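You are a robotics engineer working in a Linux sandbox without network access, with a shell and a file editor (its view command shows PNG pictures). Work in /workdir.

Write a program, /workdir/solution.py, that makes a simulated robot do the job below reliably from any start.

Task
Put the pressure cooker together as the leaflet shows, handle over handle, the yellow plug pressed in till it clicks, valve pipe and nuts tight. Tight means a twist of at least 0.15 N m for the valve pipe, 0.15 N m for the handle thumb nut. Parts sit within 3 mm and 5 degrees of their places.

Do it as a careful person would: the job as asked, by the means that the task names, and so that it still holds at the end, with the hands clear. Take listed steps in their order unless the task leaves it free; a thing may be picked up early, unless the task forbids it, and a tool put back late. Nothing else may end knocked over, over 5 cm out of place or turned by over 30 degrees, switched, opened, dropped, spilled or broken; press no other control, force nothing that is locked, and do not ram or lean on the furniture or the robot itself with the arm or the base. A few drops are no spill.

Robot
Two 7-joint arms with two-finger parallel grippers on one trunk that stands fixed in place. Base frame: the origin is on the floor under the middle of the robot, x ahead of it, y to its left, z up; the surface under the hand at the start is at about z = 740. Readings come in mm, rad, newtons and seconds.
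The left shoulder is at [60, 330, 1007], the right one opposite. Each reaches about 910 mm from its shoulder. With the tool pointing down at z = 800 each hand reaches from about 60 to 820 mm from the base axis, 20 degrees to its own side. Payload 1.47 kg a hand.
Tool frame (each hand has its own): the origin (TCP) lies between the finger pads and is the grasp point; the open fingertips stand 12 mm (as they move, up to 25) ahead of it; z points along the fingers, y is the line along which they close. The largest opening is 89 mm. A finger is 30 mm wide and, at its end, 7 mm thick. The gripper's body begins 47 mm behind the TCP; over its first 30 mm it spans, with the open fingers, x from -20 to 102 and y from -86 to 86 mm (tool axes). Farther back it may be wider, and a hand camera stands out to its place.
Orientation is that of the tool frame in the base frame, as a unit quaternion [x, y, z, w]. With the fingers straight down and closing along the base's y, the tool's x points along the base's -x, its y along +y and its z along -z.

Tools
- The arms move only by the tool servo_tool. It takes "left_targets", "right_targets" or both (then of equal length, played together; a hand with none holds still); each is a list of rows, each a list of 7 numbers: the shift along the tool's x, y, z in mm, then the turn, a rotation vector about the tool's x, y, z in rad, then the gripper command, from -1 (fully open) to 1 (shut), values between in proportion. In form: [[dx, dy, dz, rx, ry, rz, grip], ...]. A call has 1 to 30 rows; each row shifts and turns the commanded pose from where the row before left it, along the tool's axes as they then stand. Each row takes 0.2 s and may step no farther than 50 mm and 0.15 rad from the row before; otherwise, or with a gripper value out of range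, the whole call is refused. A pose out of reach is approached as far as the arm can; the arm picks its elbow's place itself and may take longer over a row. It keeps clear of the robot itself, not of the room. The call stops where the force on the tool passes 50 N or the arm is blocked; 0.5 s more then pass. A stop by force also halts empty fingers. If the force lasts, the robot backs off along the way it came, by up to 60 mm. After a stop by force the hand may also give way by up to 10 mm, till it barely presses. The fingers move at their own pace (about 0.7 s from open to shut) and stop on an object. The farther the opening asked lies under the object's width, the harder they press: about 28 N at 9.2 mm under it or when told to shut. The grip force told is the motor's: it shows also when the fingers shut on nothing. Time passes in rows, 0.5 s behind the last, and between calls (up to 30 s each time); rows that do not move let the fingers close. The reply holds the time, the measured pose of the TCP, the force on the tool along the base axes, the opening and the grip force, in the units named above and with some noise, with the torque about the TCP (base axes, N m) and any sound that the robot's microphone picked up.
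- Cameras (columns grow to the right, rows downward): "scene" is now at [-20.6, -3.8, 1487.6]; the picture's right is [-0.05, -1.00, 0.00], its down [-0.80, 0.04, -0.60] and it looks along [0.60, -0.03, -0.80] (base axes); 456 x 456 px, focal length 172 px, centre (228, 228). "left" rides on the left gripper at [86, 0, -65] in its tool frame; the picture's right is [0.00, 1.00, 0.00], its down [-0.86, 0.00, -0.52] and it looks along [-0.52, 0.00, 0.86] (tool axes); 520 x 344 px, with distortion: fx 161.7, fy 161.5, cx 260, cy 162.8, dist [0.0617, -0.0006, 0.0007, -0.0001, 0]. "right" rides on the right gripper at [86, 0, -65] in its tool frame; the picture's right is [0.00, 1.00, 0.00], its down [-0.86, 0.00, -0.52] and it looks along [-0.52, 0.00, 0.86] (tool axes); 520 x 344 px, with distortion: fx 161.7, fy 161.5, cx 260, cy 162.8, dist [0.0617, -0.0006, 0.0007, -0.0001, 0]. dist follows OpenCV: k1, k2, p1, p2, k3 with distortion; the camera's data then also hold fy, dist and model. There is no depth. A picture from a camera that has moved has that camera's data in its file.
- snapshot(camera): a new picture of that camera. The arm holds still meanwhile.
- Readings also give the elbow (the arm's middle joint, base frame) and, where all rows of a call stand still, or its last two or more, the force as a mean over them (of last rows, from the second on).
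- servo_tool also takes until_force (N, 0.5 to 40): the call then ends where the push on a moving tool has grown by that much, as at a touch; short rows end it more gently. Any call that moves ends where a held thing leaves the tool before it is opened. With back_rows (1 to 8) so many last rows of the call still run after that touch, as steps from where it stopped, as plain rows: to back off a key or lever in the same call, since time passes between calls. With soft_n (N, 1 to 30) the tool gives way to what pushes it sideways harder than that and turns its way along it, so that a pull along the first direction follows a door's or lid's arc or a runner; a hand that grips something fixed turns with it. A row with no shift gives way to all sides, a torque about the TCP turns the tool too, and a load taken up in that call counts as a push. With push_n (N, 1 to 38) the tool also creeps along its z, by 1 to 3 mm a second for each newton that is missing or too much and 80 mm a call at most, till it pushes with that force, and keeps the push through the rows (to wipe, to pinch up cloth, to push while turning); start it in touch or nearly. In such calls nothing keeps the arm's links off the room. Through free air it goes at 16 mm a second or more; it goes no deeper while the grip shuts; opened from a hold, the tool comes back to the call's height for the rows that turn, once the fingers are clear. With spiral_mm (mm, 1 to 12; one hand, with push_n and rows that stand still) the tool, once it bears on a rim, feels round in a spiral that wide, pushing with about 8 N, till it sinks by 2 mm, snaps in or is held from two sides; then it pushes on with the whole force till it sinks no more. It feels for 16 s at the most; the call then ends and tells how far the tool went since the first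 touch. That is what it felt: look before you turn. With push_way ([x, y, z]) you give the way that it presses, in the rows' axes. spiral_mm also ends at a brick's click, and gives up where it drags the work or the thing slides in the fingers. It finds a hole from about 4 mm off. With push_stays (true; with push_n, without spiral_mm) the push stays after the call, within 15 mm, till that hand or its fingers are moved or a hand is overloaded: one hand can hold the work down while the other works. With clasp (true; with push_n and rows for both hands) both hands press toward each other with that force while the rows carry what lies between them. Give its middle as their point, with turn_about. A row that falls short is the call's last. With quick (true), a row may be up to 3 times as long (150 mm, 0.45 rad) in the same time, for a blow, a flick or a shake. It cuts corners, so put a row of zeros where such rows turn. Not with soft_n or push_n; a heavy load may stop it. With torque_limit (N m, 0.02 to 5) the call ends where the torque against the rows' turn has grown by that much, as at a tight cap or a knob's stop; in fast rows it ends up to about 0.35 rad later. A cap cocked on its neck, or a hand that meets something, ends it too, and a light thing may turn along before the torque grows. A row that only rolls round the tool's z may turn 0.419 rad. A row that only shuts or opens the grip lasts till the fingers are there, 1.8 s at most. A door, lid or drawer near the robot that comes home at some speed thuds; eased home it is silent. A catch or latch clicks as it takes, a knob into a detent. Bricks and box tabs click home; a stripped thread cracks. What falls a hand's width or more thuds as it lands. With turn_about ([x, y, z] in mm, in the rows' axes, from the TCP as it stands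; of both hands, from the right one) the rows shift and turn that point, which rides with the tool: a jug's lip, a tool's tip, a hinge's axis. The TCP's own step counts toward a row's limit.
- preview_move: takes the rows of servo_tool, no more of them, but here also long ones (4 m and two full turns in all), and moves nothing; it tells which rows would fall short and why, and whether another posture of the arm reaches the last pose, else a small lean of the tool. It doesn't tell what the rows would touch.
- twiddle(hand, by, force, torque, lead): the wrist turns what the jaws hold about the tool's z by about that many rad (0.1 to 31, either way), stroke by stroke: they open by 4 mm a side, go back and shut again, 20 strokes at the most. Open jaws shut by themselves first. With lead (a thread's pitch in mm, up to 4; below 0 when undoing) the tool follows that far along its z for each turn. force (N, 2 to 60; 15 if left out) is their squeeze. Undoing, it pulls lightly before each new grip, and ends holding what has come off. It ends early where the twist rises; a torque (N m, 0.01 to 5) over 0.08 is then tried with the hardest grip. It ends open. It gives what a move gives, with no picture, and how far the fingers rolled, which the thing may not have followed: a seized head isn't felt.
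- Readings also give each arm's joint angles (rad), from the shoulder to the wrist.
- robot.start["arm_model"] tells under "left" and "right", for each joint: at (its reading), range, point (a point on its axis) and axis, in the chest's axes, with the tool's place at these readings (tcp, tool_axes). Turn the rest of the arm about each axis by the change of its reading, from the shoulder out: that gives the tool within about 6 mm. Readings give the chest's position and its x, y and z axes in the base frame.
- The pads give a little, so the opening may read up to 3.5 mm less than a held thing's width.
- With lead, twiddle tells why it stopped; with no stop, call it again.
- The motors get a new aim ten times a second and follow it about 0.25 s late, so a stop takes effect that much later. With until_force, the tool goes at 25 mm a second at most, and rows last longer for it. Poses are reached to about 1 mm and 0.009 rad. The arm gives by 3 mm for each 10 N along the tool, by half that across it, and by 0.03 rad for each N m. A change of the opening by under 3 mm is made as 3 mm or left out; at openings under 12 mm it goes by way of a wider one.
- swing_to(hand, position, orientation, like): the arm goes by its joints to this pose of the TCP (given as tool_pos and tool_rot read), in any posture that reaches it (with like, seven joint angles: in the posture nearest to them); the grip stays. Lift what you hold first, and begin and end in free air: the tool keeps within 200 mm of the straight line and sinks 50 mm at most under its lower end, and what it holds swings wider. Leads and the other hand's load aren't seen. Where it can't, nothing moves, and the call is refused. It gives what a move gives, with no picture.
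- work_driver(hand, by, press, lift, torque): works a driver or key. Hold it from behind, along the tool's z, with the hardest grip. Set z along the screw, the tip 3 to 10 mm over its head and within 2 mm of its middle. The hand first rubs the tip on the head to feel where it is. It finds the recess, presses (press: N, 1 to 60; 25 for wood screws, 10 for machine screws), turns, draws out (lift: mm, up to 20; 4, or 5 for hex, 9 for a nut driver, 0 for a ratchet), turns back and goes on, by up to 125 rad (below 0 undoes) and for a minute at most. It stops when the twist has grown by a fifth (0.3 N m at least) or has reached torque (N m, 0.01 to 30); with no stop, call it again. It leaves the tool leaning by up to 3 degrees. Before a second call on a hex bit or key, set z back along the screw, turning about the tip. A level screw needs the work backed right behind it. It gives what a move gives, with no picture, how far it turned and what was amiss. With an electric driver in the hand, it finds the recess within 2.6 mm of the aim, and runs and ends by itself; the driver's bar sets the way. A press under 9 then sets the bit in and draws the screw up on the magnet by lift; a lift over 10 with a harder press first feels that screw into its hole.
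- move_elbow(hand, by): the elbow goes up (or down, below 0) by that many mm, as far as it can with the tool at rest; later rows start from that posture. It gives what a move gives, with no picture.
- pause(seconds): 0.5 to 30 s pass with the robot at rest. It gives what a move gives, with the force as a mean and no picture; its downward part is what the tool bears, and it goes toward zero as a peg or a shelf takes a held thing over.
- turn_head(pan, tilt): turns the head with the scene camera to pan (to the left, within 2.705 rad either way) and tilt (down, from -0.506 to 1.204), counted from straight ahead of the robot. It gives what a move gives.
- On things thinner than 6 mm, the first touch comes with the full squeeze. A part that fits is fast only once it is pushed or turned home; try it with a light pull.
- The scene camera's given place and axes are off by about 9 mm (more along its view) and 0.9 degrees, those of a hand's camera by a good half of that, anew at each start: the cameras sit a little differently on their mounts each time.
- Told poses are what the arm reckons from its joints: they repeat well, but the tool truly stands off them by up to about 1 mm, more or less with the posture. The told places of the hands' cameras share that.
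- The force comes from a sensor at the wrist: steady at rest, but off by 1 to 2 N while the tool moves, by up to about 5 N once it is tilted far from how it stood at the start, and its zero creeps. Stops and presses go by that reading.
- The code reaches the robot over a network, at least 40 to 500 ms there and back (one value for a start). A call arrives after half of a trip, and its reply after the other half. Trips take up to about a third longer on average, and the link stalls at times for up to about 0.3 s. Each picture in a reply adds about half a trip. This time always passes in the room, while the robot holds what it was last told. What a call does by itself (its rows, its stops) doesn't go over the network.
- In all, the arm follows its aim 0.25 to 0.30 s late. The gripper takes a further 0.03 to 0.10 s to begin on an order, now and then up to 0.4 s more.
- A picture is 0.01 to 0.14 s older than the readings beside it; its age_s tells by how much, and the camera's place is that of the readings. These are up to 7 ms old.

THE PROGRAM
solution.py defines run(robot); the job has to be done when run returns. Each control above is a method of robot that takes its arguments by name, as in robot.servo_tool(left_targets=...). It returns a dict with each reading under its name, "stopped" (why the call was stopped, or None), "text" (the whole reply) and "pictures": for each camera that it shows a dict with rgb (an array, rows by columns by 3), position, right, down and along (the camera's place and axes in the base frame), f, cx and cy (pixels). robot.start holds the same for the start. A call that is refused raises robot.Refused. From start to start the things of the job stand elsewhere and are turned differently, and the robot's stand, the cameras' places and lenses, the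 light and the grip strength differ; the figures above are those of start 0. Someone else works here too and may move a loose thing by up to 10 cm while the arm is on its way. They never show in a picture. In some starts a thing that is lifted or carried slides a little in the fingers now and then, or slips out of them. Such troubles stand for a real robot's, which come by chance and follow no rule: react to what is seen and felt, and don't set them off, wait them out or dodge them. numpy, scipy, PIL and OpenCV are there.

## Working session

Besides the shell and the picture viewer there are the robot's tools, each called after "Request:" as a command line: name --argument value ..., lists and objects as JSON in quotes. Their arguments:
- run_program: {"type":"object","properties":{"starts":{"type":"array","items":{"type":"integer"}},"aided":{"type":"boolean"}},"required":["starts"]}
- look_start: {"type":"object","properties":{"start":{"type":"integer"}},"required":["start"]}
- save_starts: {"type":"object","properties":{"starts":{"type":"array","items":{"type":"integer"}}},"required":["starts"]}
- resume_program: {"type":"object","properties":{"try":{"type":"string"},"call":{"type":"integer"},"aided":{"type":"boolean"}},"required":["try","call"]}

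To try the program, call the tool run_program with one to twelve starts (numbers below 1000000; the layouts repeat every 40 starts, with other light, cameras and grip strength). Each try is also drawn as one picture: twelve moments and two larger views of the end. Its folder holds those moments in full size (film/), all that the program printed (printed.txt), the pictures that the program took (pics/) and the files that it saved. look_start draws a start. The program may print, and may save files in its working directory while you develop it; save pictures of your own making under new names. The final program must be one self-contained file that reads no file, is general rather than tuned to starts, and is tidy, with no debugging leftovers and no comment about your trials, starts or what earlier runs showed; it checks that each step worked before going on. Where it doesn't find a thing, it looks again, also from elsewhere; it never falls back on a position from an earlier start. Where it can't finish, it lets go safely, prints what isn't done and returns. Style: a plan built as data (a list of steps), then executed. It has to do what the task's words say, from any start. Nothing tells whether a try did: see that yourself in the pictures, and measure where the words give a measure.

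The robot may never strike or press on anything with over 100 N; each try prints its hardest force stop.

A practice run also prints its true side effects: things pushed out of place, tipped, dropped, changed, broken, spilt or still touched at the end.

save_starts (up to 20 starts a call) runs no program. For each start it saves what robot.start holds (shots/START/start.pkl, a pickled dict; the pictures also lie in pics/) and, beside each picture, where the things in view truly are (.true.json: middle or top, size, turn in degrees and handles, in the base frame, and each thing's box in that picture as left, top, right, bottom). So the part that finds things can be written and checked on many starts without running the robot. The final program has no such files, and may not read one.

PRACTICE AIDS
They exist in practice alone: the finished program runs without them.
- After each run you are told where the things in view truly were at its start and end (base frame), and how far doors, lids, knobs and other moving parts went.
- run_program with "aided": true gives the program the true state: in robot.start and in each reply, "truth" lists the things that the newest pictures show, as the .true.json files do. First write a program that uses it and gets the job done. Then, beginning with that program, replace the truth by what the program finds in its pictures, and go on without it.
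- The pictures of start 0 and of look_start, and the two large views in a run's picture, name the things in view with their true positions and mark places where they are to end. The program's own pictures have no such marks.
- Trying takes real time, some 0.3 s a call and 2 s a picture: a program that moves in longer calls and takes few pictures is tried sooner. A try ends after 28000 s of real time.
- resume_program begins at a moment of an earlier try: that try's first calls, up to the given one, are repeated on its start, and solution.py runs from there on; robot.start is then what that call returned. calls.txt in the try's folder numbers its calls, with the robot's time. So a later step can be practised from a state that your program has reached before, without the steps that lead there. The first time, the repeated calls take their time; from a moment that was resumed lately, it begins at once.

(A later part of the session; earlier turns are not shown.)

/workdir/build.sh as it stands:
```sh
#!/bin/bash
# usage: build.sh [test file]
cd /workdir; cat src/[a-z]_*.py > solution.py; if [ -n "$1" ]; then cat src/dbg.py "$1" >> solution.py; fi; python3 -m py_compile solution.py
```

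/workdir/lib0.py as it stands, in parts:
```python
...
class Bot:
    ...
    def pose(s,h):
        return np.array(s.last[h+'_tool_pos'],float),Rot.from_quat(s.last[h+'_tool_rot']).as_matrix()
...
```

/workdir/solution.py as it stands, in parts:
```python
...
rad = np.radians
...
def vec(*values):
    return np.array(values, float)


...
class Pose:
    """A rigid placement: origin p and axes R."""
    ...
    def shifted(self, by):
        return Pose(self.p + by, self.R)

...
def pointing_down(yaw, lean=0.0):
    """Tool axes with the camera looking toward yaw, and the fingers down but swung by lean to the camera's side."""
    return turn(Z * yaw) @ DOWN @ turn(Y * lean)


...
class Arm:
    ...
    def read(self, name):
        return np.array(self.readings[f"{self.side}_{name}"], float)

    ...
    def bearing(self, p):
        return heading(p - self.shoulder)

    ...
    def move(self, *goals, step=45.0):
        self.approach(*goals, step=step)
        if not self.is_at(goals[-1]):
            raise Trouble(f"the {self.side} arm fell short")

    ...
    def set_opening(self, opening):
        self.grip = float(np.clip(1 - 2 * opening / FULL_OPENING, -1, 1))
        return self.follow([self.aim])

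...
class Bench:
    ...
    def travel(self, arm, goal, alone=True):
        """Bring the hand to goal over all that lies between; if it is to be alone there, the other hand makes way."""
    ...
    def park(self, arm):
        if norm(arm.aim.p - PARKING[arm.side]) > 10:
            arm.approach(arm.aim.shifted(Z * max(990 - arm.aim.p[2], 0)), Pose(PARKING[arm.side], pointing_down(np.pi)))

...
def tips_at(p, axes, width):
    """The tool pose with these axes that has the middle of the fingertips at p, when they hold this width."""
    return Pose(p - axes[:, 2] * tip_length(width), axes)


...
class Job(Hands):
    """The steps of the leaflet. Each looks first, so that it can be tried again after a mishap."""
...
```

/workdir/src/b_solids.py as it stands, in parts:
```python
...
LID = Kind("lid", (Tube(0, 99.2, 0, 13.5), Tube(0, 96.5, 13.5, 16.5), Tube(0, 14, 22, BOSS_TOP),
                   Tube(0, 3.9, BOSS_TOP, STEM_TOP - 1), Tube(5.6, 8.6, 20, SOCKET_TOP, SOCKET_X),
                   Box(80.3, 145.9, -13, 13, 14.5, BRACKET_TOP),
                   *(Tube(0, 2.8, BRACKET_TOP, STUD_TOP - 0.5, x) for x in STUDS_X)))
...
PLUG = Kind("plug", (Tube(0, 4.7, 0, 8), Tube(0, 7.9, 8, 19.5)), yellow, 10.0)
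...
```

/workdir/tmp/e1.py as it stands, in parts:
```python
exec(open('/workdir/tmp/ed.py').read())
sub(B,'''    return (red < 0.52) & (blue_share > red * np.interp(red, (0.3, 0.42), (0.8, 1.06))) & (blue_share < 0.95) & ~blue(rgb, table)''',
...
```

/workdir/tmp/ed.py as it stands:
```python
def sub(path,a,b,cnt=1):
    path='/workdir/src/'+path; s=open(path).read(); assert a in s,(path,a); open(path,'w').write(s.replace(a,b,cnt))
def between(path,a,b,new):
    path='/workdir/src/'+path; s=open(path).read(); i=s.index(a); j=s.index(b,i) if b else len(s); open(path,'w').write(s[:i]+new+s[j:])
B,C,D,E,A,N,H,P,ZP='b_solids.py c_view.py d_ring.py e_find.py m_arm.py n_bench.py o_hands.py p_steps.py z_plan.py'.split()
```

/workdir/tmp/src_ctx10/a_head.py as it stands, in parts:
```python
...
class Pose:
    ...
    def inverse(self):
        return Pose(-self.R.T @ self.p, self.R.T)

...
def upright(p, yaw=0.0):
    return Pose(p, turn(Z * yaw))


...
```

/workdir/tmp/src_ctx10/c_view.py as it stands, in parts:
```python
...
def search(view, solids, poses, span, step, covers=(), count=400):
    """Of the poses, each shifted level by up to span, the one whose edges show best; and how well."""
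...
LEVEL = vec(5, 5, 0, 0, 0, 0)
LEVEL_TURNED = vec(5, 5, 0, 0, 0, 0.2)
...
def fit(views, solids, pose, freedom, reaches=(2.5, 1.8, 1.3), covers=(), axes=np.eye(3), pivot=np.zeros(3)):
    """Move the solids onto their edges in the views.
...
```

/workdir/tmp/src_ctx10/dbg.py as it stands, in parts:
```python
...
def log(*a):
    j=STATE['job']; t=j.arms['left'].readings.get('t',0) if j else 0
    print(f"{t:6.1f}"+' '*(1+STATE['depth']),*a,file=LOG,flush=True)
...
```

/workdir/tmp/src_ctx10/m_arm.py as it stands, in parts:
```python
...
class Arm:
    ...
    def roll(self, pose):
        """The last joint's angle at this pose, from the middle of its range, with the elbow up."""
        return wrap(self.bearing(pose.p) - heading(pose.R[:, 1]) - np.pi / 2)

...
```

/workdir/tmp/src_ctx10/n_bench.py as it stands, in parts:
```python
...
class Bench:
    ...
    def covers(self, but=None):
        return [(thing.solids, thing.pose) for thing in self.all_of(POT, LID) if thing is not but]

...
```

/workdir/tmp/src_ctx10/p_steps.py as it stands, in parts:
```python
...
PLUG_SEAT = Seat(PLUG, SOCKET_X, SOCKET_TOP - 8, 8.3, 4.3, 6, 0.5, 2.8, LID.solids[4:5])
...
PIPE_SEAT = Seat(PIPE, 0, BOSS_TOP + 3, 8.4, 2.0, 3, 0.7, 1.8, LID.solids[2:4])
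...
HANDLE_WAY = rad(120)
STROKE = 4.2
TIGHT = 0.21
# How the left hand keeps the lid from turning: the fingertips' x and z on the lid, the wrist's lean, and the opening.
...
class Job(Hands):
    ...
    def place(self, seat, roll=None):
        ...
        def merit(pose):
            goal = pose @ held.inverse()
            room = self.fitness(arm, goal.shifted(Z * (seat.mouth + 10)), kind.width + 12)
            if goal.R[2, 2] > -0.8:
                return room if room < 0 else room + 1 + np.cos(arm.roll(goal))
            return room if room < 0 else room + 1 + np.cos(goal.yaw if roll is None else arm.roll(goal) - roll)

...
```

View /workdir/tmp/m.png

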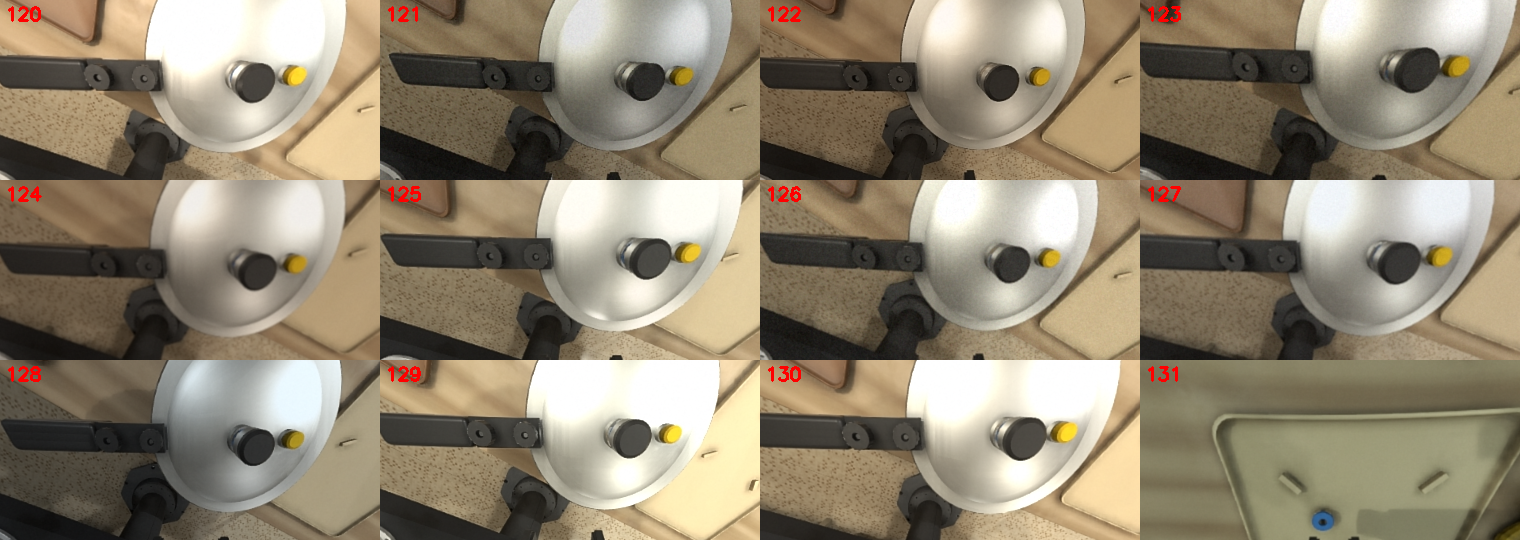

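Request:
run_program --starts '[131,132,133,134,135,136,137,138,139,140,141,142]' --aided false

```text
start 131: the program ran to its end; ended at 1425 s after 932 calls; force stops 0; side effects: none; picture: runs/066_start131/film.png
truly, at the start (base frame, mm): small pressure cooker pot middle [639.0, 62.0, 805.0], turned -29.0 degrees; lid gasket middle [665.0, -285.0, 756.0], turned -90.0 degrees; small pressure cooker lid middle [648.0, 377.0, 767.0], turned -179.0 degrees; valve washer middle [690.0, -250.0, 753.0], turned -90.0 degrees; valve weight middle [625.0, -285.0, 757.0], turned -90.0 degrees; lid handle middle [497.0, 375.0, 753.0], turned -89.0 degrees; safety plug middle [534.0, -311.0, 752.0], turned -123.0 degrees; valve pipe middle [829.0, -345.0, 751.0], turned 37.0 degrees; handle thumb nut middle [464.0, -335.0, 752.0], turned -132.0 degrees; handle thumb nut middle [501.0, -247.0, 752.0], turned -101.0 degrees; beige tray middle [615.0, -285.0, 746.0], turned -90.0 degrees
truly, at the end (base frame, mm): small pressure cooker pot middle [511.0, 47.0, 805.0], turned 113.0 degrees; small pressure cooker lid middle [529.0, 5.0, 876.0], turned 113.0 degrees; valve weight middle [538.0, -16.0, 919.0], turned -94.0 degrees; lid handle middle [477.0, 130.0, 879.0], turned 112.0 degrees; handle thumb nut middle [501.0, 71.0, 890.0], turned -65.0 degrees; handle thumb nut middle [485.0, 109.0, 890.0], turned -47.0 degrees; brown tray middle [622.0, 376.0, 746.0], turned -89.0 degrees; beige tray middle [617.0, -285.0, 746.0], turned -90.0 degrees; yellow t-shirt middle [712.0, -551.0, 762.0], its own corners (two of the hem, then the upper outer ends) [[661.0, -574.0, 743.0], [716.0, -545.0, 742.0], [744.0, -612.0, 741.0], [668.0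, -436.0, 741.0]], the middle of its top edge [757.0, -515.0, 742.0], 22% lying open
The plug is home, and its click was heard.
The valve pipe has taken a twist of 0.21 N m.
put the weight on: the right arm did not get through: stopped in row 3 (right hand): the held thing left the tool; the commanded pose is now the measured one
The nut has taken a twist of 0.24 N m.
The nut has taken a twist of 0.27 N m.
The pressure cooker is put together.

start 132: the program ran to its end; ended at 1557 s after 974 calls; force stops 0; side effects: none; picture: runs/066_start132/film.png
truly, at the start (base frame, mm): small pressure cooker pot middle [669.0, 40.0, 805.0], turned 177.0 degrees; lid gasket middle [660.0, -249.0, 756.0], turned -93.0 degrees; small pressure cooker lid middle [679.0, 408.0, 767.0], turned 27.0 degrees; valve washer middle [687.0, -215.0, 753.0], turned -93.0 degrees; valve weight middle [620.0, -247.0, 757.0], turned -93.0 degrees; lid handle middle [478.0, 387.0, 753.0], turned -89.0 degrees; safety plug middle [535.0, -313.0, 752.0], turned 82.0 degrees; valve pipe middle [678.0, -285.0, 759.0], turned -93.0 degrees; handle thumb nut middle [469.0, -162.0, 752.0], turned 51.0 degrees; handle thumb nut middle [491.0, -259.0, 752.0], turned -19.0 degrees
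truly, at the end (base frame, mm): small pressure cooker pot middle [509.0, 52.0, 805.0], turned 118.0 degrees; small pressure cooker lid middle [531.0, 8.0, 876.0], turned 117.0 degrees; valve weight middle [542.0, -13.0, 919.0], turned -96.0 degrees; lid handle middle [469.0, 128.0, 879.0], turned 117.0 degrees; handle thumb nut middle [479.0, 108.0, 890.0], turned -141.0 degrees; handle thumb nut middle [499.0, 71.0, 890.0], turned 119.0 degrees; brown tray middle [603.0, 390.0, 746.0], turned -89.0 degrees; beige tray middle [612.0, -247.0, 746.0], turned -92.0 degrees; yellow t-shirt middle [712.0, -500.0, 762.0], its own corners (two of the hem, then the upper outer ends) [[661.0, -523.0, 743.0], [716.0, -494.0, 742.0], [744.0, -562.0, 741.0], [668.0, -385.0, 741.0]], the middle of its top edge [757.0, -465.0, 742.0], 22% lying open
set the plug in its socket: the right arm fell short
set the plug in its socket: the right arm fell short
set the plug in its socket: the right arm fell short
The plug is home, and its click was heard.
The valve pipe has taken a twist of 0.24 N m.
The nut has taken a twist of 0.26 N m.
The nut has taken a twist of 0.25 N m.
The pressure cooker is put together.

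start 133: the program ran to its end; ended at 1838 s after 1065 calls; force stops 0; side effects: none; picture: runs/066_start133/film.png
truly, at the start (base frame, mm): small pressure cooker pot middle [637.0, 28.0, 805.0], turned -160.0 degrees; lid gasket middle [665.0, -285.0, 756.0], turned -90.0 degrees; small pressure cooker lid middle [655.0, 331.0, 767.0], turned -177.0 degrees; valve washer middle [690.0, -250.0, 753.0], turned -90.0 degrees; valve weight middle [498.0, -371.0, 757.0], turned -60.0 degrees; lid handle middle [504.0, 323.0, 753.0], turned -87.0 degrees; safety plug middle [522.0, -239.0, 752.0], turned -63.0 degrees; valve pipe middle [685.0, -320.0, 759.0], turned -90.0 degrees; handle thumb nut middle [469.0, -219.0, 752.0], turned -111.0 degrees; handle thumb nut middle [544.0, -327.0, 752.0], turned 18.0 degrees; beige tray middle [615.0, -285.0, 746.0], turned -90.0 degrees
truly, at the end (base frame, mm): small pressure cooker pot middle [504.0, 41.0, 805.0], turned 121.0 degrees; small pressure cooker lid middle [528.0, -1.0, 876.0], turned 121.0 degrees; valve washer middle [540.0, -22.0, 890.0], turned -88.0 degrees; valve weight middle [540.0, -21.0, 919.0], turned 28.0 degrees; lid handle middle [458.0, 115.0, 879.0], turned 121.0 degrees; brown tray middle [628.0, 330.0, 746.0], turned -87.0 degrees; beige tray middle [616.0, -284.0, 746.0], turned -90.0 degrees; yellow t-shirt middle [712.0, -551.0, 762.0], its own corners (two of the hem, then the upper outer ends) [[661.0, -574.0, 743.0], [716.0, -545.0, 742.0], [744.0, -612.0, 741.0], [668.0, -436.0, 741.0]], the middle of its top edge [757.0, -515.0, 742.0], 22% lying open
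lay the gasket on the pot: the right arm did not get through: stopped in row 5 (right hand): the held thing left the tool; the commanded pose is now the measured one
The plug is home, and its click was heard.
screw the valve pipe tight: the right arm did not get through: stopped in row 5 (right hand): the held thing left the tool; the commanded pose is now the measured one
The valve pipe has taken a twist of 0.26 N m.
The nut has taken a twist of 0.22 N m.
The nut has taken a twist of 0.23 N m.
The pressure cooker is put together.

start 134: the program ran to its end; ended at 1394 s after 865 calls; force stops 0; side effects: none; picture: runs/066_start134/film.png
truly, at the start (base frame, mm): small pressure cooker pot middle [703.0, 28.0, 805.0], turned -81.0 degrees; lid gasket middle [715.0, -285.0, 756.0], turned -90.0 degrees; small pressure cooker lid middle [724.0, 377.0, 767.0], turned -95.0 degrees; valve washer middle [740.0, -250.0, 753.0], turned -90.0 degrees; valve weight middle [675.0, -285.0, 757.0], turned -90.0 degrees; lid handle middle [543.0, 374.0, 753.0], turned -86.0 degrees; safety plug middle [584.0, -239.0, 752.0], turned 130.0 degrees; valve pipe middle [735.0, -320.0, 759.0], turned -90.0 degrees; handle thumb nut middle [546.0, -112.0, 748.0], turned 11.0 degrees; handle thumb nut middle [540.0, -358.0, 752.0], turned 127.0 degrees; beige tray middle [665.0, -285.0, 746.0], turned -90.0 degrees
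truly, at the end (base frame, mm): small pressure cooker pot middle [515.0, 124.0, 805.0], turned 122.0 degrees; small pressure cooker lid middle [539.0, 82.0, 876.0], turned 121.0 degrees; valve washer middle [551.0, 62.0, 890.0], turned -93.0 degrees; valve weight middle [551.0, 63.0, 919.0], turned -94.0 degrees; lid handle middle [468.0, 198.0, 879.0], turned 122.0 degrees; safety plug middle [577.0, 19.0, 884.0], turned -130.0 degrees; valve pipe middle [551.0, 62.0, 907.0], turned 50.0 degrees; handle thumb nut middle [481.0, 179.0, 890.0], turned -154.0 degrees; handle thumb nut middle [503.0, 143.0, 890.0], turned -173.0 degrees; brown tray middle [667.0, 383.0, 746.0], turned -86.0 degrees; beige tray middle [665.0, -285.0, 746.0], turned -90.0 degrees
The plug is home, and its click was heard.
The valve pipe has taken a twist of 0.23 N m.
screw the inner thumb nut tight: the nut is no longer where it was seen
The nut has taken a twist of 0.26 N m.
The nut has taken a twist of 0.31 N m.
The pressure cooker is put together.

start 135: the program ran to its end; ended at 1670 s after 845 calls; force stops 0; side effects: none; picture: runs/066_start135/film.png
truly, at the start (base frame, mm): small pressure cooker pot middle [655.0, 89.0, 805.0], turned -89.0 degrees; lid gasket middle [665.0, -235.0, 756.0], turned -90.0 degrees; small pressure cooker lid middle [663.0, 407.0, 767.0], turned 179.0 degrees; valve washer middle [690.0, -200.0, 753.0], turned -90.0 degrees; valve weight middle [625.0, -235.0, 757.0], turned -90.0 degrees; lid handle middle [511.0, 409.0, 753.0], turned -91.0 degrees; safety plug middle [524.0, -201.0, 752.0], turned -162.0 degrees; valve pipe middle [685.0, -270.0, 759.0], turned -90.0 degrees; handle thumb nut middle [513.0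, -81.0, 748.0], turned -175.0 degrees; handle thumb nut middle [503.0, -240.0, 752.0], turned 135.0 degrees; beige tray middle [615.0, -235.0, 746.0], turned -90.0 degrees; brown tray middle [636.0, 407.0, 746.0], turned -91.0 degrees
truly, at the end (base frame, mm): small pressure cooker pot middle [506.0, 134.0, 805.0], turned 116.0 degrees; small pressure cooker lid middle [527.0, 89.0, 876.0], turned 116.0 degrees; valve washer middle [536.0, 68.0, 890.0], turned -92.0 degrees; valve weight middle [537.0, 69.0, 919.0], turned -94.0 degrees; lid handle middle [467.0, 211.0, 879.0], turned 116.0 degrees; handle thumb nut middle [478.0, 191.0, 890.0], turned -38.0 degrees; handle thumb nut middle [496.0, 153.0, 890.0], turned -147.0 degrees; brown tray middle [636.0, 408.0, 746.0], turned -91.0 degrees; yellow t-shirt middle [712.0, -501.0, 762.0], its own corners (two of the hem, then the upper outer ends) [[661.0, -524.0, 743.0], [716.0, -495.0, 742.0], [744.0, -562.0, 741.0], [668.0, -386.0, 741.0]], the middle of its top edge [757.0, -465.0, 742.0], 22% lying open; beige tray middle [615.0, -235.0, 746.0], turned -90.0 degrees
set the lid on: the left arm did not get through: stopped in row 3 (left hand): the held thing left the tool; the commanded pose is now the measured one
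The plug is home, and its click was heard.
The valve pipe has taken a twist of 0.22 N m.
The nut has taken a twist of 0.22 N m.
The nut has taken a twist of 0.27 N m.
The pressure cooker is put together.

start 136: the program ran to its end; ended at 1357 s after 853 calls; force stops 0; side effects: none; picture: runs/066_start136/film.png
truly, at the start (base frame, mm): small pressure cooker pot middle [700.0, 29.0, 805.0], turned -155.0 degrees; lid gasket middle [715.0, -285.0, 756.0], turned -90.0 degrees; small pressure cooker lid middle [687.0, 373.0, 767.0], turned 174.0 degrees; valve washer middle [740.0, -250.0, 753.0], turned -90.0 degrees; valve weight middle [675.0, -285.0, 757.0], turned -90.0 degrees; lid handle middle [536.0, 389.0, 753.0], turned -96.0 degrees; safety plug middle [568.0, -265.0, 752.0], turned 128.0 degrees; valve pipe middle [735.0, -320.0, 759.0], turned -90.0 degrees; handle thumb nut middle [541.0, -186.0, 752.0], turned 22.0 degrees; handle thumb nut middle [583.0, -340.0, 752.0], turned -69.0 degrees; beige tray middle [665.0, -285.0, 746.0], turned -90.0 degrees
truly, at the end (base frame, mm): small pressure cooker pot middle [527.0, 46.0, 805.0], turned 115.0 degrees; small pressure cooker lid middle [547.0, 4.0, 876.0], turned 115.0 degrees; valve washer middle [557.0, -18.0, 890.0], turned -96.0 degrees; valve weight middle [558.0, -17.0, 919.0], turned -95.0 degrees; lid handle middle [490.0, 127.0, 879.0], turned 115.0 degrees; valve pipe middle [557.0, -18.0, 907.0], turned 38.0 degrees; handle thumb nut middle [500.0, 106.0, 890.0], turned 109.0 degrees; handle thumb nut middle [517.0, 68.0, 890.0], turned -22.0 degrees; brown tray middle [660.0, 376.0, 746.0], turned -96.0 degrees; beige tray middle [665.0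, -285.0, 746.0], turned -90.0 degrees
The plug is home, and its click was heard.
The valve pipe has taken a twist of 0.21 N m.
The nut has taken a twist of 0.22 N m.
The nut has taken a twist of 0.30 N m.
The pressure cooker is put together.

start 137: the program ran to its end; ended at 1321 s after 832 calls; force stops 0; side effects: none; picture: runs/066_start137/film.png
truly, at the start (base frame, mm): small pressure cooker pot middle [643.0, -123.0, 805.0], turned -2.0 degrees; lid gasket middle [665.0, -385.0, 756.0], turned -90.0 degrees; small pressure cooker lid middle [664.0, 250.0, 767.0], turned 163.0 degrees; valve washer middle [690.0, -350.0, 753.0], turned -90.0 degrees; valve weight middle [505.0, -390.0, 757.0], turned 145.0 degrees; lid handle middle [518.0, 294.0, 753.0], turned -107.0 degrees; safety plug middle [512.0, -481.0, 752.0], turned -45.0 degrees; valve pipe middle [685.0, -420.0, 759.0], turned -90.0 degrees; handle thumb nut middle [478.0, -336.0, 752.0], turned -171.0 degrees; handle thumb nut middle [510.0, -445.0, 752.0], turned -90.0 degrees; beige tray middle [615.0, -385.0, 746.0], turned -90.0 degrees
truly, at the end (base frame, mm): small pressure cooker pot middle [508.0, 46.0, 805.0], turned 113.0 degrees; small pressure cooker lid middle [526.0, 0.0, 876.0], turned 113.0 degrees; valve weight middle [535.0, -21.0, 919.0], turned 138.0 degrees; lid handle middle [473.0, 125.0, 879.0], turned 113.0 degrees; beige tray middle [615.0, -385.0, 746.0], turned -90.0 degrees; brown tray middle [638.0, 258.0, 746.0], turned -107.0 degrees
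stand the pot within reach: the pot is no longer where it was seen
The plug is home, and its click was heard.
The valve pipe has taken a twist of 0.22 N m.
The nut has taken a twist of 0.21 N m.
The nut has taken a twist of 0.26 N m.
The pressure cooker is put together.

start 138: the program ran to its end; ended at 2069 s after 1206 calls; force stops 0; side effects: none; picture: runs/066_start138/film.png
truly, at the start (base frame, mm): small pressure cooker pot middle [713.0, -92.0, 805.0], turned 1.0 degrees; lid gasket middle [663.0, -396.0, 756.0], turned -91.0 degrees; small pressure cooker lid middle [643.0, 174.0, 767.0], turned -171.0 degrees; valve washer middle [689.0, -361.0, 753.0], turned -91.0 degrees; valve weight middle [623.0, -395.0, 757.0], turned -91.0 degrees; lid handle middle [493.0, 148.0, 753.0], turned -81.0 degrees; safety plug middle [491.0, -382.0, 752.0], turned 177.0 degrees; valve pipe middle [682.0, -431.0, 759.0], turned -91.0 degrees; handle thumb nut middle [514.0, -236.0, 748.0], turned -52.0 degrees; handle thumb nut middle [503.0, -478.0, 752.0], turned 123.0 degrees; brown tray middle [616.0, 169.0, 746.0], turned -81.0 degrees
truly, at the end (base frame, mm): small pressure cooker pot middle [508.0, -51.0, 805.0], turned 117.0 degrees; small pressure cooker lid middle [529.0, -96.0, 876.0], turned 117.0 degrees; valve washer middle [540.0, -116.0, 890.0], turned -94.0 degrees; valve weight middle [540.0, -116.0, 919.0], turned -97.0 degrees; lid handle middle [469.0, 26.0, 879.0], turned 116.0 degrees; safety plug middle [562.0, -161.0, 884.0], turned -140.0 degrees; valve pipe middle [540.0, -116.0, 907.0], turned 43.0 degrees; handle thumb nut middle [498.0, -32.0, 890.0], turned 3.0 degrees; handle thumb nut middle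 [479.0, 5.0, 890.0], turned 9.0 degrees; beige tray middle [613.0, -394.0, 746.0], turned -91.0 degrees; brown tray middle [616.0, 169.0, 746.0], turned -81.0 degrees
set the plug in its socket: the plug did not go on its seat
The plug is home, and its click was heard.
The valve pipe has taken a twist of 0.22 N m.
screw the inner thumb nut tight: the right arm did not get through: stopped in row 26 (right hand): the held thing left the tool; the commanded pose is now the measured one
The nut has taken a twist of 0.22 N m.
The nut has taken a twist of 0.27 N m.
The pressure cooker is put together.

start 139: the program ran to its end; ended at 1333 s after 836 calls; force stops 0; side effects: none; picture: runs/066_start139/film.png
truly, at the start (base frame, mm): small pressure cooker pot middle [676.0, 46.0, 805.0], turned -176.0 degrees; lid gasket middle [712.0, -287.0, 756.0], turned -91.0 degrees; small pressure cooker lid middle [704.0, 386.0, 767.0], turned -176.0 degrees; valve washer middle [738.0, -252.0, 753.0], turned -91.0 degrees; valve weight middle [672.0, -286.0, 757.0], turned -91.0 degrees; lid handle middle [553.0, 375.0, 753.0], turned -86.0 degrees; safety plug middle [594.0, -264.0, 752.0], turned 35.0 degrees; valve pipe middle [731.0, -322.0, 759.0], turned -91.0 degrees; handle thumb nut middle [550.0, -196.0, 752.0], turned -99.0 degrees; handle thumb nut middle [553.0, -375.0, 752.0], turned -116.0 degrees; beige tray middle [662.0, -285.0, 746.0], turned -91.0 degrees
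truly, at the end (base frame, mm): small pressure cooker pot middle [521.0, 41.0, 805.0], turned 120.0 degrees; small pressure cooker lid middle [545.0, -1.0, 876.0], turned 119.0 degrees; valve weight middle [557.0, -21.0, 919.0], turned -99.0 degrees; lid handle middle [478.0, 117.0, 879.0], turned 120.0 degrees; brown tray middle [677.0, 384.0, 746.0], turned -86.0 degrees; beige tray middle [662.0, -285.0, 746.0], turned -92.0 degrees
The plug is home, and its click was heard.
The valve pipe has taken a twist of 0.30 N m.
The nut has taken a twist of 0.23 N m.
The nut has taken a twist of 0.22 N m.
The pressure cooker is put together.

start 140: the program ran to its end; ended at 1601 s after 844 calls; force stops 0; side effects: none; picture: runs/066_start140/film.png
truly, at the start (base frame, mm): small pressure cooker pot middle [636.0, 90.0, 805.0], turned 178.0 degrees; lid gasket middle [665.0, -235.0, 756.0], turned -90.0 degrees; small pressure cooker lid middle [669.0, 369.0, 767.0], turned 57.0 degrees; valve washer middle [690.0, -200.0, 753.0], turned -90.0 degrees; valve weight middle [625.0, -235.0, 757.0], turned -90.0 degrees; lid handle middle [480.0, 395.0, 753.0], turned -101.0 degrees; safety plug middle [519.0, -185.0, 752.0], turned 65.0 degrees; valve pipe middle [685.0, -270.0, 759.0], turned -90.0 degrees; handle thumb nut middle [479.0, -286.0, 752.0], turned -81.0 degrees; handle thumb nut middle [523.0, -316.0, 752.0], turned 126.0 degrees
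truly, at the end (base frame, mm): small pressure cooker pot middle [508.0, 67.0, 805.0], turned 113.0 degrees; small pressure cooker lid middle [527.0, 22.0, 876.0], turned 113.0 degrees; valve washer middle [536.0, 1.0, 890.0], turned -97.0 degrees; valve weight middle [536.0, 1.0, 919.0], turned -94.0 degrees; lid handle middle [475.0, 147.0, 879.0], turned 113.0 degrees; brown tray middle [603.0, 372.0, 746.0], turned -101.0 degrees; yellow t-shirt middle [712.0, -501.0, 762.0], its own corners (two of the hem, then the upper outer ends) [[661.0, -524.0, 743.0], [716.0, -495.0, 742.0], [744.0, -562.0, 741.0], [668.0, -386.0, 741.0]], the middle of its top edge [757.0, -465.0, 742.0], 22% lying open; beige tray middle [615.0, -235.0, 746.0], turned -90.0 degrees
stand the pot within reach: the pot is no longer where it was seen
The plug is home, and its click was heard.
The valve pipe has taken a twist of 0.22 N m.
The nut has taken a twist of 0.22 N m.
The nut has taken a twist of 0.24 N m.
The pressure cooker is put together.

start 141: the program ran to its end; ended at 1876 s after 1067 calls; force stops 0; side effects: none; picture: runs/066_start141/film.png
truly, at the start (base frame, mm): small pressure cooker pot middle [711.0, -51.0, 805.0], turned -7.0 degrees; lid gasket middle [665.0, -385.0, 756.0], turned -90.0 degrees; small pressure cooker lid middle [642.0, 221.0, 767.0], turned -178.0 degrees; valve washer middle [690.0, -350.0, 753.0], turned -90.0 degrees; valve weight middle [625.0, -385.0, 757.0], turned -90.0 degrees; lid handle middle [490.0, 216.0, 753.0], turned -88.0 degrees; safety plug middle [526.0, -467.0, 752.0], turned -77.0 degrees; valve pipe middle [685.0, -420.0, 759.0], turned -90.0 degrees; handle thumb nut middle [510.0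, -208.0, 748.0], turned 70.0 degrees; handle thumb nut middle [491.0, -420.0, 752.0], turned -96.0 degrees; beige tray middle [615.0, -385.0, 746.0], turned -90.0 degrees; brown tray middle [615.0, 220.0, 746.0], turned -88.0 degrees
truly, at the end (base frame, mm): small pressure cooker pot middle [511.0, 35.0, 805.0], turned 118.0 degrees; small pressure cooker lid middle [531.0, -7.0, 876.0], turned 117.0 degrees; valve washer middle [542.0, -28.0, 890.0], turned -94.0 degrees; valve weight middle [542.0, -27.0, 919.0], turned -92.0 degrees; lid handle middle [469.0, 114.0, 879.0], turned 117.0 degrees; handle thumb nut middle [480.0, 93.0, 890.0], turned -137.0 degrees; handle thumb nut middle [499.0, 56.0, 890.0], turned 30.0 degrees; beige tray middle [615.0, -385.0, 746.0], turned -90.0 degrees; brown tray middle [615.0, 220.0, 746.0], turned -88.0 degrees
The plug is home, and its click was heard.
The valve pipe has taken a twist of 0.27 N m.
put the lid handle on: the handle did not go on its seat
The nut has taken a twist of 0.26 N m.
The nut has taken a twist of 0.23 N m.
The pressure cooker is put together.

start 142: the program ran to its end; ended at 1347 s after 900 calls; force stops 0; side effects: none; picture: runs/066_start142/film.png
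truly, at the start (base frame, mm): small pressure cooker pot middle [648.0, -4.0, 805.0], turned -22.0 degrees; lid gasket middle [665.0, -285.0, 756.0], turned -90.0 degrees; small pressure cooker lid middle [647.0, 323.0, 767.0], turned 176.0 degrees; valve washer middle [690.0, -250.0, 753.0], turned -90.0 degrees; valve weight middle [625.0, -285.0, 757.0], turned -90.0 degrees; lid handle middle [496.0, 333.0, 753.0], turned -94.0 degrees; safety plug middle [513.0, -308.0, 752.0], turned 152.0 degrees; valve pipe middle [685.0, -320.0, 759.0], turned -90.0 degrees; handle thumb nut middle [464.0, -253.0, 752.0], turned -143.0 degrees; handle thumb nut middle [537.0, -242.0, 752.0], turned -82.0 degrees
truly, at the end (base frame, mm): small pressure cooker pot middle [510.0, 48.0, 805.0], turned 113.0 degrees; small pressure cooker lid middle [528.0, 3.0, 876.0], turned 112.0 degrees; valve weight middle [537.0, -18.0, 919.0], turned -95.0 degrees; lid handle middle [477.0, 128.0, 879.0], turned 112.0 degrees; brown tray middle [620.0, 325.0, 746.0], turned -94.0 degrees; beige tray middle [615.0, -285.0, 746.0], turned -90.0 degrees; yellow t-shirt middle [712.0, -551.0, 762.0], its own corners (two of the hem, then the upper outer ends) [[661.0, -574.0, 743.0], [716.0, -545.0, 742.0], [744.0, -612.0, 741.0], [668.0, -436.0, 741.0]], the middle of its top edge [757.0, -515.0, 742.0], 22% lying open
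The plug is home, and its click was heard.
The valve pipe has taken a twist of 0.24 N m.
The nut has taken a twist of 0.26 N m.
The nut has taken a twist of 0.21 N m.
The pressure cooker is put together.
```

```bash
cd /workdir && cp solution.py tmp/solution_066.py && rm -rf tmp/src_066 && cp -r src tmp/src_066 && cat > tmp/y1.py <<'E'
def run(robot):
    job=Job(robot); arm=job.arms['right']; job.park(job.arms['left']); rng=np.random.default_rng(1); arm.set_opening(0)
    for k in range(24):
        p=vec(rng.uniform(490,600),rng.uniform(-480,-190),825); q=vec(rng.uniform(560,580),rng.uniform(-70,30) if k%4 else -150,925)
        yaw=arm.bearing(p)+np.pi+rng.uniform(-2.3,2.3)
        for more in (0,.3,.55):
            try:
                job.travel(arm,Pose(p,pointing_down(np.pi))); job.travel(arm,Pose(p,pointing_down(yaw,-rad(8))))
                g=tips_at(q,pointing_down(arm.bearing(q)+more+np.pi,rad(82)),16); t0=arm.readings['t']
                job.travel(arm,g.shifted(Z*34)); arm.move(g); arm.move(g.shifted(-Z*12)); ok='ok'
            except Trouble as e: ok=str(e)
            log('R',k,more,ok,round(arm.readings['t']-t0,1),arm.read('joint angles').round(2).tolist())
E
./build.sh tmp/y1.py
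```

```text
(no output)
```

Request:
run_program --starts '[8]' --aided true

```text
start 8: the program ran to its end; ended at 1402 s after 717 calls; force stops 0; side effects: none; picture: runs/067_start8/film.png
truly, at the start (base frame, mm): small pressure cooker pot middle [747.0, 15.0, 805.0], turned -155.0 degrees; lid gasket middle [715.0, -285.0, 756.0], turned -90.0 degrees; small pressure cooker lid middle [701.0, 340.0, 767.0], turned 172.0 degrees; valve washer middle [740.0, -250.0, 753.0], turned -90.0 degrees; valve weight middle [675.0, -285.0, 757.0], turned -90.0 degrees; lid handle middle [548.0, 387.0, 753.0], turned 86.0 degrees; safety plug middle [575.0, -264.0, 752.0], turned -40.0 degrees; valve pipe middle [735.0, -320.0, 759.0], turned -90.0 degrees; handle thumb nut middle [522.0, -253.0, 752.0], turned 104.0 degrees; handle thumb nut middle [568.0, -339.0, 752.0], turned 88.0 degrees
truly, at the end (base frame, mm): small pressure cooker pot middle [747.0, 15.0, 805.0], turned -155.0 degrees; lid gasket middle [715.0, -285.0, 756.0], turned -90.0 degrees; small pressure cooker lid middle [701.0, 340.0, 767.0], turned 172.0 degrees; valve weight middle [675.0, -285.0, 757.0], turned -90.0 degrees; lid handle middle [548.0, 387.0, 753.0], turned 86.0 degrees; safety plug middle [574.0, -265.0, 752.0], turned -130.0 degrees; valve pipe middle [735.0, -320.0, 759.0], turned -90.0 degrees; handle thumb nut middle [522.0, -253.0, 752.0], turned 104.0 degrees; handle thumb nut middle [538.0, -288.0, 752.0], turned 88.0 degrees; beige tray middle [665.0, -285.0, 746.0], turned -90.0 degrees; brown tray middle [674.0, 344.0, 746.0], turned -98.0 degrees
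```

```bash
cd /workdir && python3 - <<'E'
import re
R={}
for l in open('runs/067_start8/log.txt'):
    m=re.search(r' R (\d+) (\S+) (.*) (\S+) (\[.*\])',l)
    if m: J=eval(m[5]); R.setdefault(int(m[1]),[]).append(f"{m[3][-5:]:5} {float(m[4]):3.0f}s {J[2]:4.1f} {J[4]:5.2f} {J[5]:5.2f} {J[6]:5.2f}")
for k,v in R.items(): print(' | '.join(v))
E
grep -c "> swing" runs/067_start8/log.txt
```

```text
ok      8s  0.7 -0.03 -1.50 -0.41 | ok      7s -0.2  2.56  1.05 -2.89 | ok      6s -0.3  2.14  1.19 -2.72
ok      7s  0.8 -0.01 -1.36 -0.58 | ok      6s  0.2  2.56  0.96 -2.91 | ok      6s  0.2  2.14  1.06 -2.73
ok      6s -0.7  0.02 -1.39  0.47 | ok      6s -0.2  2.58  1.00 -2.84 | ok      6s -0.1  2.16  1.13 -2.69
ok      8s  0.7 -0.02 -1.39 -0.48 | ok      7s  0.2  2.57  0.98 -2.91 | ok      8s  0.1  2.15  1.09 -2.72
ok      6s -2.2 -0.05 -1.49 -0.74 | ok      6s -0.3  2.56  1.05 -2.88 | ok      6s -0.2  2.14  1.17 -2.73
ok      7s  0.7 -0.01 -1.34 -0.51 | ok      7s  0.2  2.56  0.95 -2.91 | ok      7s  0.2  2.14  1.03 -2.73
ok      6s -0.5  0.01 -1.40  0.29 | ok      6s -0.4  2.58  1.03 -2.82 | ok      6s -0.4  2.18  1.19 -2.67
ok      7s  0.8 -0.02 -1.39 -0.55 | ok      6s  0.2  2.57  0.97 -2.91 | ok      6s  0.2  2.14  1.08 -2.73
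ok      7s -0.7  0.03 -1.48  0.46 | ok      6s  0.1  2.56  1.03 -2.89 | ok      6s -0.0  2.13  1.15 -2.73
ok      7s  0.8 -0.02 -1.34 -0.56 | ok      6s  0.3  2.57  0.94 -2.92 | ok      6s  0.3  2.13  1.01 -2.74
ok      7s  0.9 -0.02 -1.33 -0.65 | ok      6s  0.4  2.58  0.91 -2.94 | ok      6s  0.4  2.12  0.98 -2.74
ok      6s -0.3  0.00 -1.42  0.18 | ok      7s -0.4  2.57  1.03 -2.83 | ok      6s -0.3  2.17  1.18 -2.68
short   8s  1.6  3.06  0.87 -1.97 | ok      7s  0.0  2.56  1.04 -2.89 | ok      7s -0.0  2.13  1.15 -2.74
ok      8s  0.7 -0.00 -1.31 -0.47 | ok      7s  0.1  2.59  0.94 -2.88 | ok      7s  0.1  2.16  1.05 -2.69
ok      8s  0.6 -0.01 -1.30 -0.42 | ok      8s  0.2  2.58  0.92 -2.90 | ok      8s  0.1  2.16  1.03 -2.69
ok      9s  0.6 -0.00 -1.35 -0.37 | ok      8s -0.0  2.57  0.98 -2.86 | ok      8s -0.2  2.17  1.13 -2.67
ok      7s  2.3  0.03 -1.46  0.59 | ok      6s -0.1  2.56  1.03 -2.89 | ok      6s -0.0  2.13  1.15 -2.73
ok      7s  0.9 -0.02 -1.38 -0.66 | ok      6s  0.3  2.57  0.97 -2.92 | ok      6s  0.3  2.14  1.05 -2.74
ok      8s  0.7 -0.02 -1.39 -0.50 | ok      7s -0.0  2.58  1.00 -2.88 | ok      7s -0.0  2.16  1.11 -2.71
ok      8s  0.8 -0.03 -1.41 -0.54 | ok      8s  0.2  2.57  0.99 -2.91 | ok      7s  0.2  2.14  1.10 -2.74
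ok      8s  0.8 -0.03 -1.48 -0.56 | ok      6s  0.1  2.56  1.03 -2.90 | ok      7s -0.0  2.14  1.16 -2.74
ok      7s  0.8 -0.02 -1.32 -0.55 | ok      6s  0.3  2.57  0.92 -2.92 | ok      6s  0.3  2.13  1.00 -2.73
short   6s  1.6  3.06  0.86 -2.07 | ok      6s  0.3  2.57  0.96 -2.92 | ok      6s  0.3  2.13  1.05 -2.74
ok      7s -0.7  0.02 -1.40  0.49 | ok      6s -0.1  2.58  1.01 -2.88 | ok      6s -0.1  2.15  1.13 -2.70
71
```

```bash
cd /workdir && cat > tmp/hv.py <<'E'
exec(open('tmp/rs.py').read().split("if __name__==")[0])
SE={s.kind.name:s for s in (PLUG_SEAT,PIPE_SEAT)}
def go(d):
    run=int(d[5:8]); s=int(d.split('start')[1]); L=open(d+'/log.txt').read().split('\n'); out=[]
    for i,l in enumerate(L):
        if '> insert' in l and l.split('seat ')[1] in SE:
            n=int(re.findall(r'look #(\d+)','\n'.join(L[:i]))[-1]); v=vw(run,s,n)
            if v.arm_tool.R[2,2]<-.8: continue
            seat=SE[l.split('seat ')[1]]; m=re.search(r'(\[.*?\]) y(\S+)',l); pose=upright(vec(*eval(m[1])),rad(float(m[2])))
            held=Pose(*v.p['load'][1:]); goal=pose@held.inverse()
            e=next((k for k in range(i+1,len(L)) if '< insert' in L[k] or '! insert' in L[k]),len(L)-1)
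            pk=[vec(*map(float,re.search(r'\} \[(.*?)\]',x)[1].split())) for x in L[i:e] if 'until_force' in x]
            lid=next(t for t in v.things if t.kind is LID); P=Pose(pose.p,lid.pose.R)@Pose((-seat.x,0,-seat.z))
            v.covers.append((seat.kind.solids,v.arm_tool@held))
            F,sh=fit([v],seat.mark,P,LEVEL,(3,2,1.2),[(lid.solids,P)])
            G,sg=fit([v],lid.solids,lid.pose,LEVEL_TURNED)
            a=lambda w:(goal.R.T@(w*(1,1,0)))[1:]
            out.append((run,s,seat.kind is PLUG,v.p['joints'][5]>0,len(pk),*a(pk[-1]-goal.p),*a(F.p-P.p),sh,*a(G@(X*seat.x)-lid.pose@(X*seat.x)),sg))
    return out
if __name__=='__main__':
    A=np.array(sum(Pool(2).map(go,[d for r in ('051','056','058','059','062','063') for d in sorted(glob.glob(f'runs/{r}_start*'))]),[]),float)
    np.set_printoptions(precision=1); print(A[A[:,4]>4])
    for name,k in (('mark',7),('lid',10)):
        print(name,[np.corrcoef(A[:,5+i],A[:,k+i])[0,1].round(2) for i in (0,1)],'mean',A[:,5:7].mean(0),(A[:,5:7]-A[:,k:k+2]).mean(0),'std',A[:,5:7].std(0).round(2).tolist(),(A[:,5:7]-A[:,k:k+2]).std(0).round(2).tolist(),'share min',A[:,k+2].min())
    for f in (0,1): B=A[A[:,3]==f]; print('flipped',f,len(B),B[:,5:7].std(0),B[:,7:9].std(0),B[:,10:12].std(0))
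E
python3 tmp/hv.py
```

```text
[[ 51.   20.    1.    1.    8.   -1.7   1.   -1.1   0.6   0.7  -1.5   0.3   0.4]
 [ 51.   24.    1.    0.   23.    0.6  -1.5   0.2   0.6   0.5   0.2   0.    0.7]
 [ 51.   37.    1.    1.   20.   -0.3  -1.2   0.4   1.    0.8  -0.1  -1.3   0.8]
 [ 51.   39.    1.    0.    5.   -0.2  -0.7  -0.8  -1.    0.8  -0.7  -0.2   0.8]
 [ 56.   11.    0.    0.    8.    0.2   0.4   0.3  -0.8   0.7   0.1   0.2   0.8]
 [ 56.   13.    1.    0.   23.    1.8  -1.5   0.7   0.6   0.8  -0.1   1.3   0.6]
 [ 56.   20.    1.    1.    6.   -1.6  -0.2  -0.5  -0.3   0.7  -0.9   0.5   0.5]
 [ 58.   89.    1.    0.    9.    0.6  -0.4   0.8   0.1   0.8   0.6   0.7   0.8]
 [ 59.  116.    1.    0.    7.   -0.3  -0.9   1.2  -0.9   0.8   0.4  -0.2   0.7]
 [ 59.   87.    1.    1.    5.   -0.4  -0.1   0.3  -0.8   0.8   0.3  -0.2   0.8]
 [ 59.   91.    1.    0.    6.    0.2   0.1  -0.1  -1.4   0.5   0.5  -0.5   0.6]
 [ 59.   95.    1.    1.    5.   -0.2  -0.2  -0.1  -1.6   0.8  -0.2  -0.4   0.8]
 [ 62.   20.    1.    1.   14.   -2.1  -0.7  -0.9   0.    0.6  -0.7  -0.    0.4]
 [ 62.   24.    1.    1.   10.   -0.2  -1.6   0.6  -0.5   0.5   0.7  -0.2   0.5]
 [ 63.   20.    1.    1.   13.   -3.4  -1.1  -1.5  -0.    0.6  -0.7  -0.1   0.4]]
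mark [np.float64(0.47), np.float64(-0.16)] mean [ 0.  -0.2] [-0.1  0.2] std [0.77, 0.53] [0.75, 1.05] share min 0.36619718309859156
lid [np.float64(0.46), np.float64(0.01)] mean [ 0.  -0.2] [-0.   0.3] std [0.77, 0.53] [0.75, 0.89] share min 0.4350282485875706
flipped 0 40 [0.5 0.5] [0.6 0.8] [0.6 0.7]
flipped 1 19 [1.  0.6] [0.7 0.8] [0.7 0.8]
```

```bash
cd /workdir && python3 - <<'E'
exec(open('tmp/ed.py').read())
sub(P,"room + 1 + np.cos(arm.roll(goal))\n","room + 1 + np.cos(arm.roll(goal) - arm.sense * LEVEL_ROLL)\n")
sub(P,"STROKE = 4.2\n","LEVEL_ROLL = -0.55  # a level hand that points straight away from the shoulder takes the wrist to its stops\nSTROKE = 4.2\n")
E
python3 - <<'E'
import glob,cv2,numpy as np
fs=sorted(glob.glob('/workdir/runs/066_start141/pics/*.png'),key=lambda f:int(f.split('/')[-1].split('_')[0]))
ns=[int(f.split('/')[-1].split('_')[0]) for f in fs]; k=int(np.argmax(np.diff(ns))); print([f.split('/')[-1][:-4] for f in fs[k-5:k+12]])
sel=[k-3,k-1,k,k+6,k+8,k+9]
ims=[cv2.putText(cv2.resize(cv2.imread(fs[i])[20:260,100:420],None,fx=1.5,fy=1.5),fs[i].split('/')[-1][:-4],(5,20),0,.7,(0,0,255),2) for i in sel]
cv2.imwrite('/workdir/tmp/m.png',np.vstack([np.hstack(ims[:3]),np.hstack(ims[3:])]))
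E
```

```text
['518_right', '523_left', '544_left', '548_left', '553_left', '563_left', '747_left', '750_left', '753_left', '757_right', '763_left', '779_left', '783_left', '788_left', '798_left', '811_right', '815_right']
```

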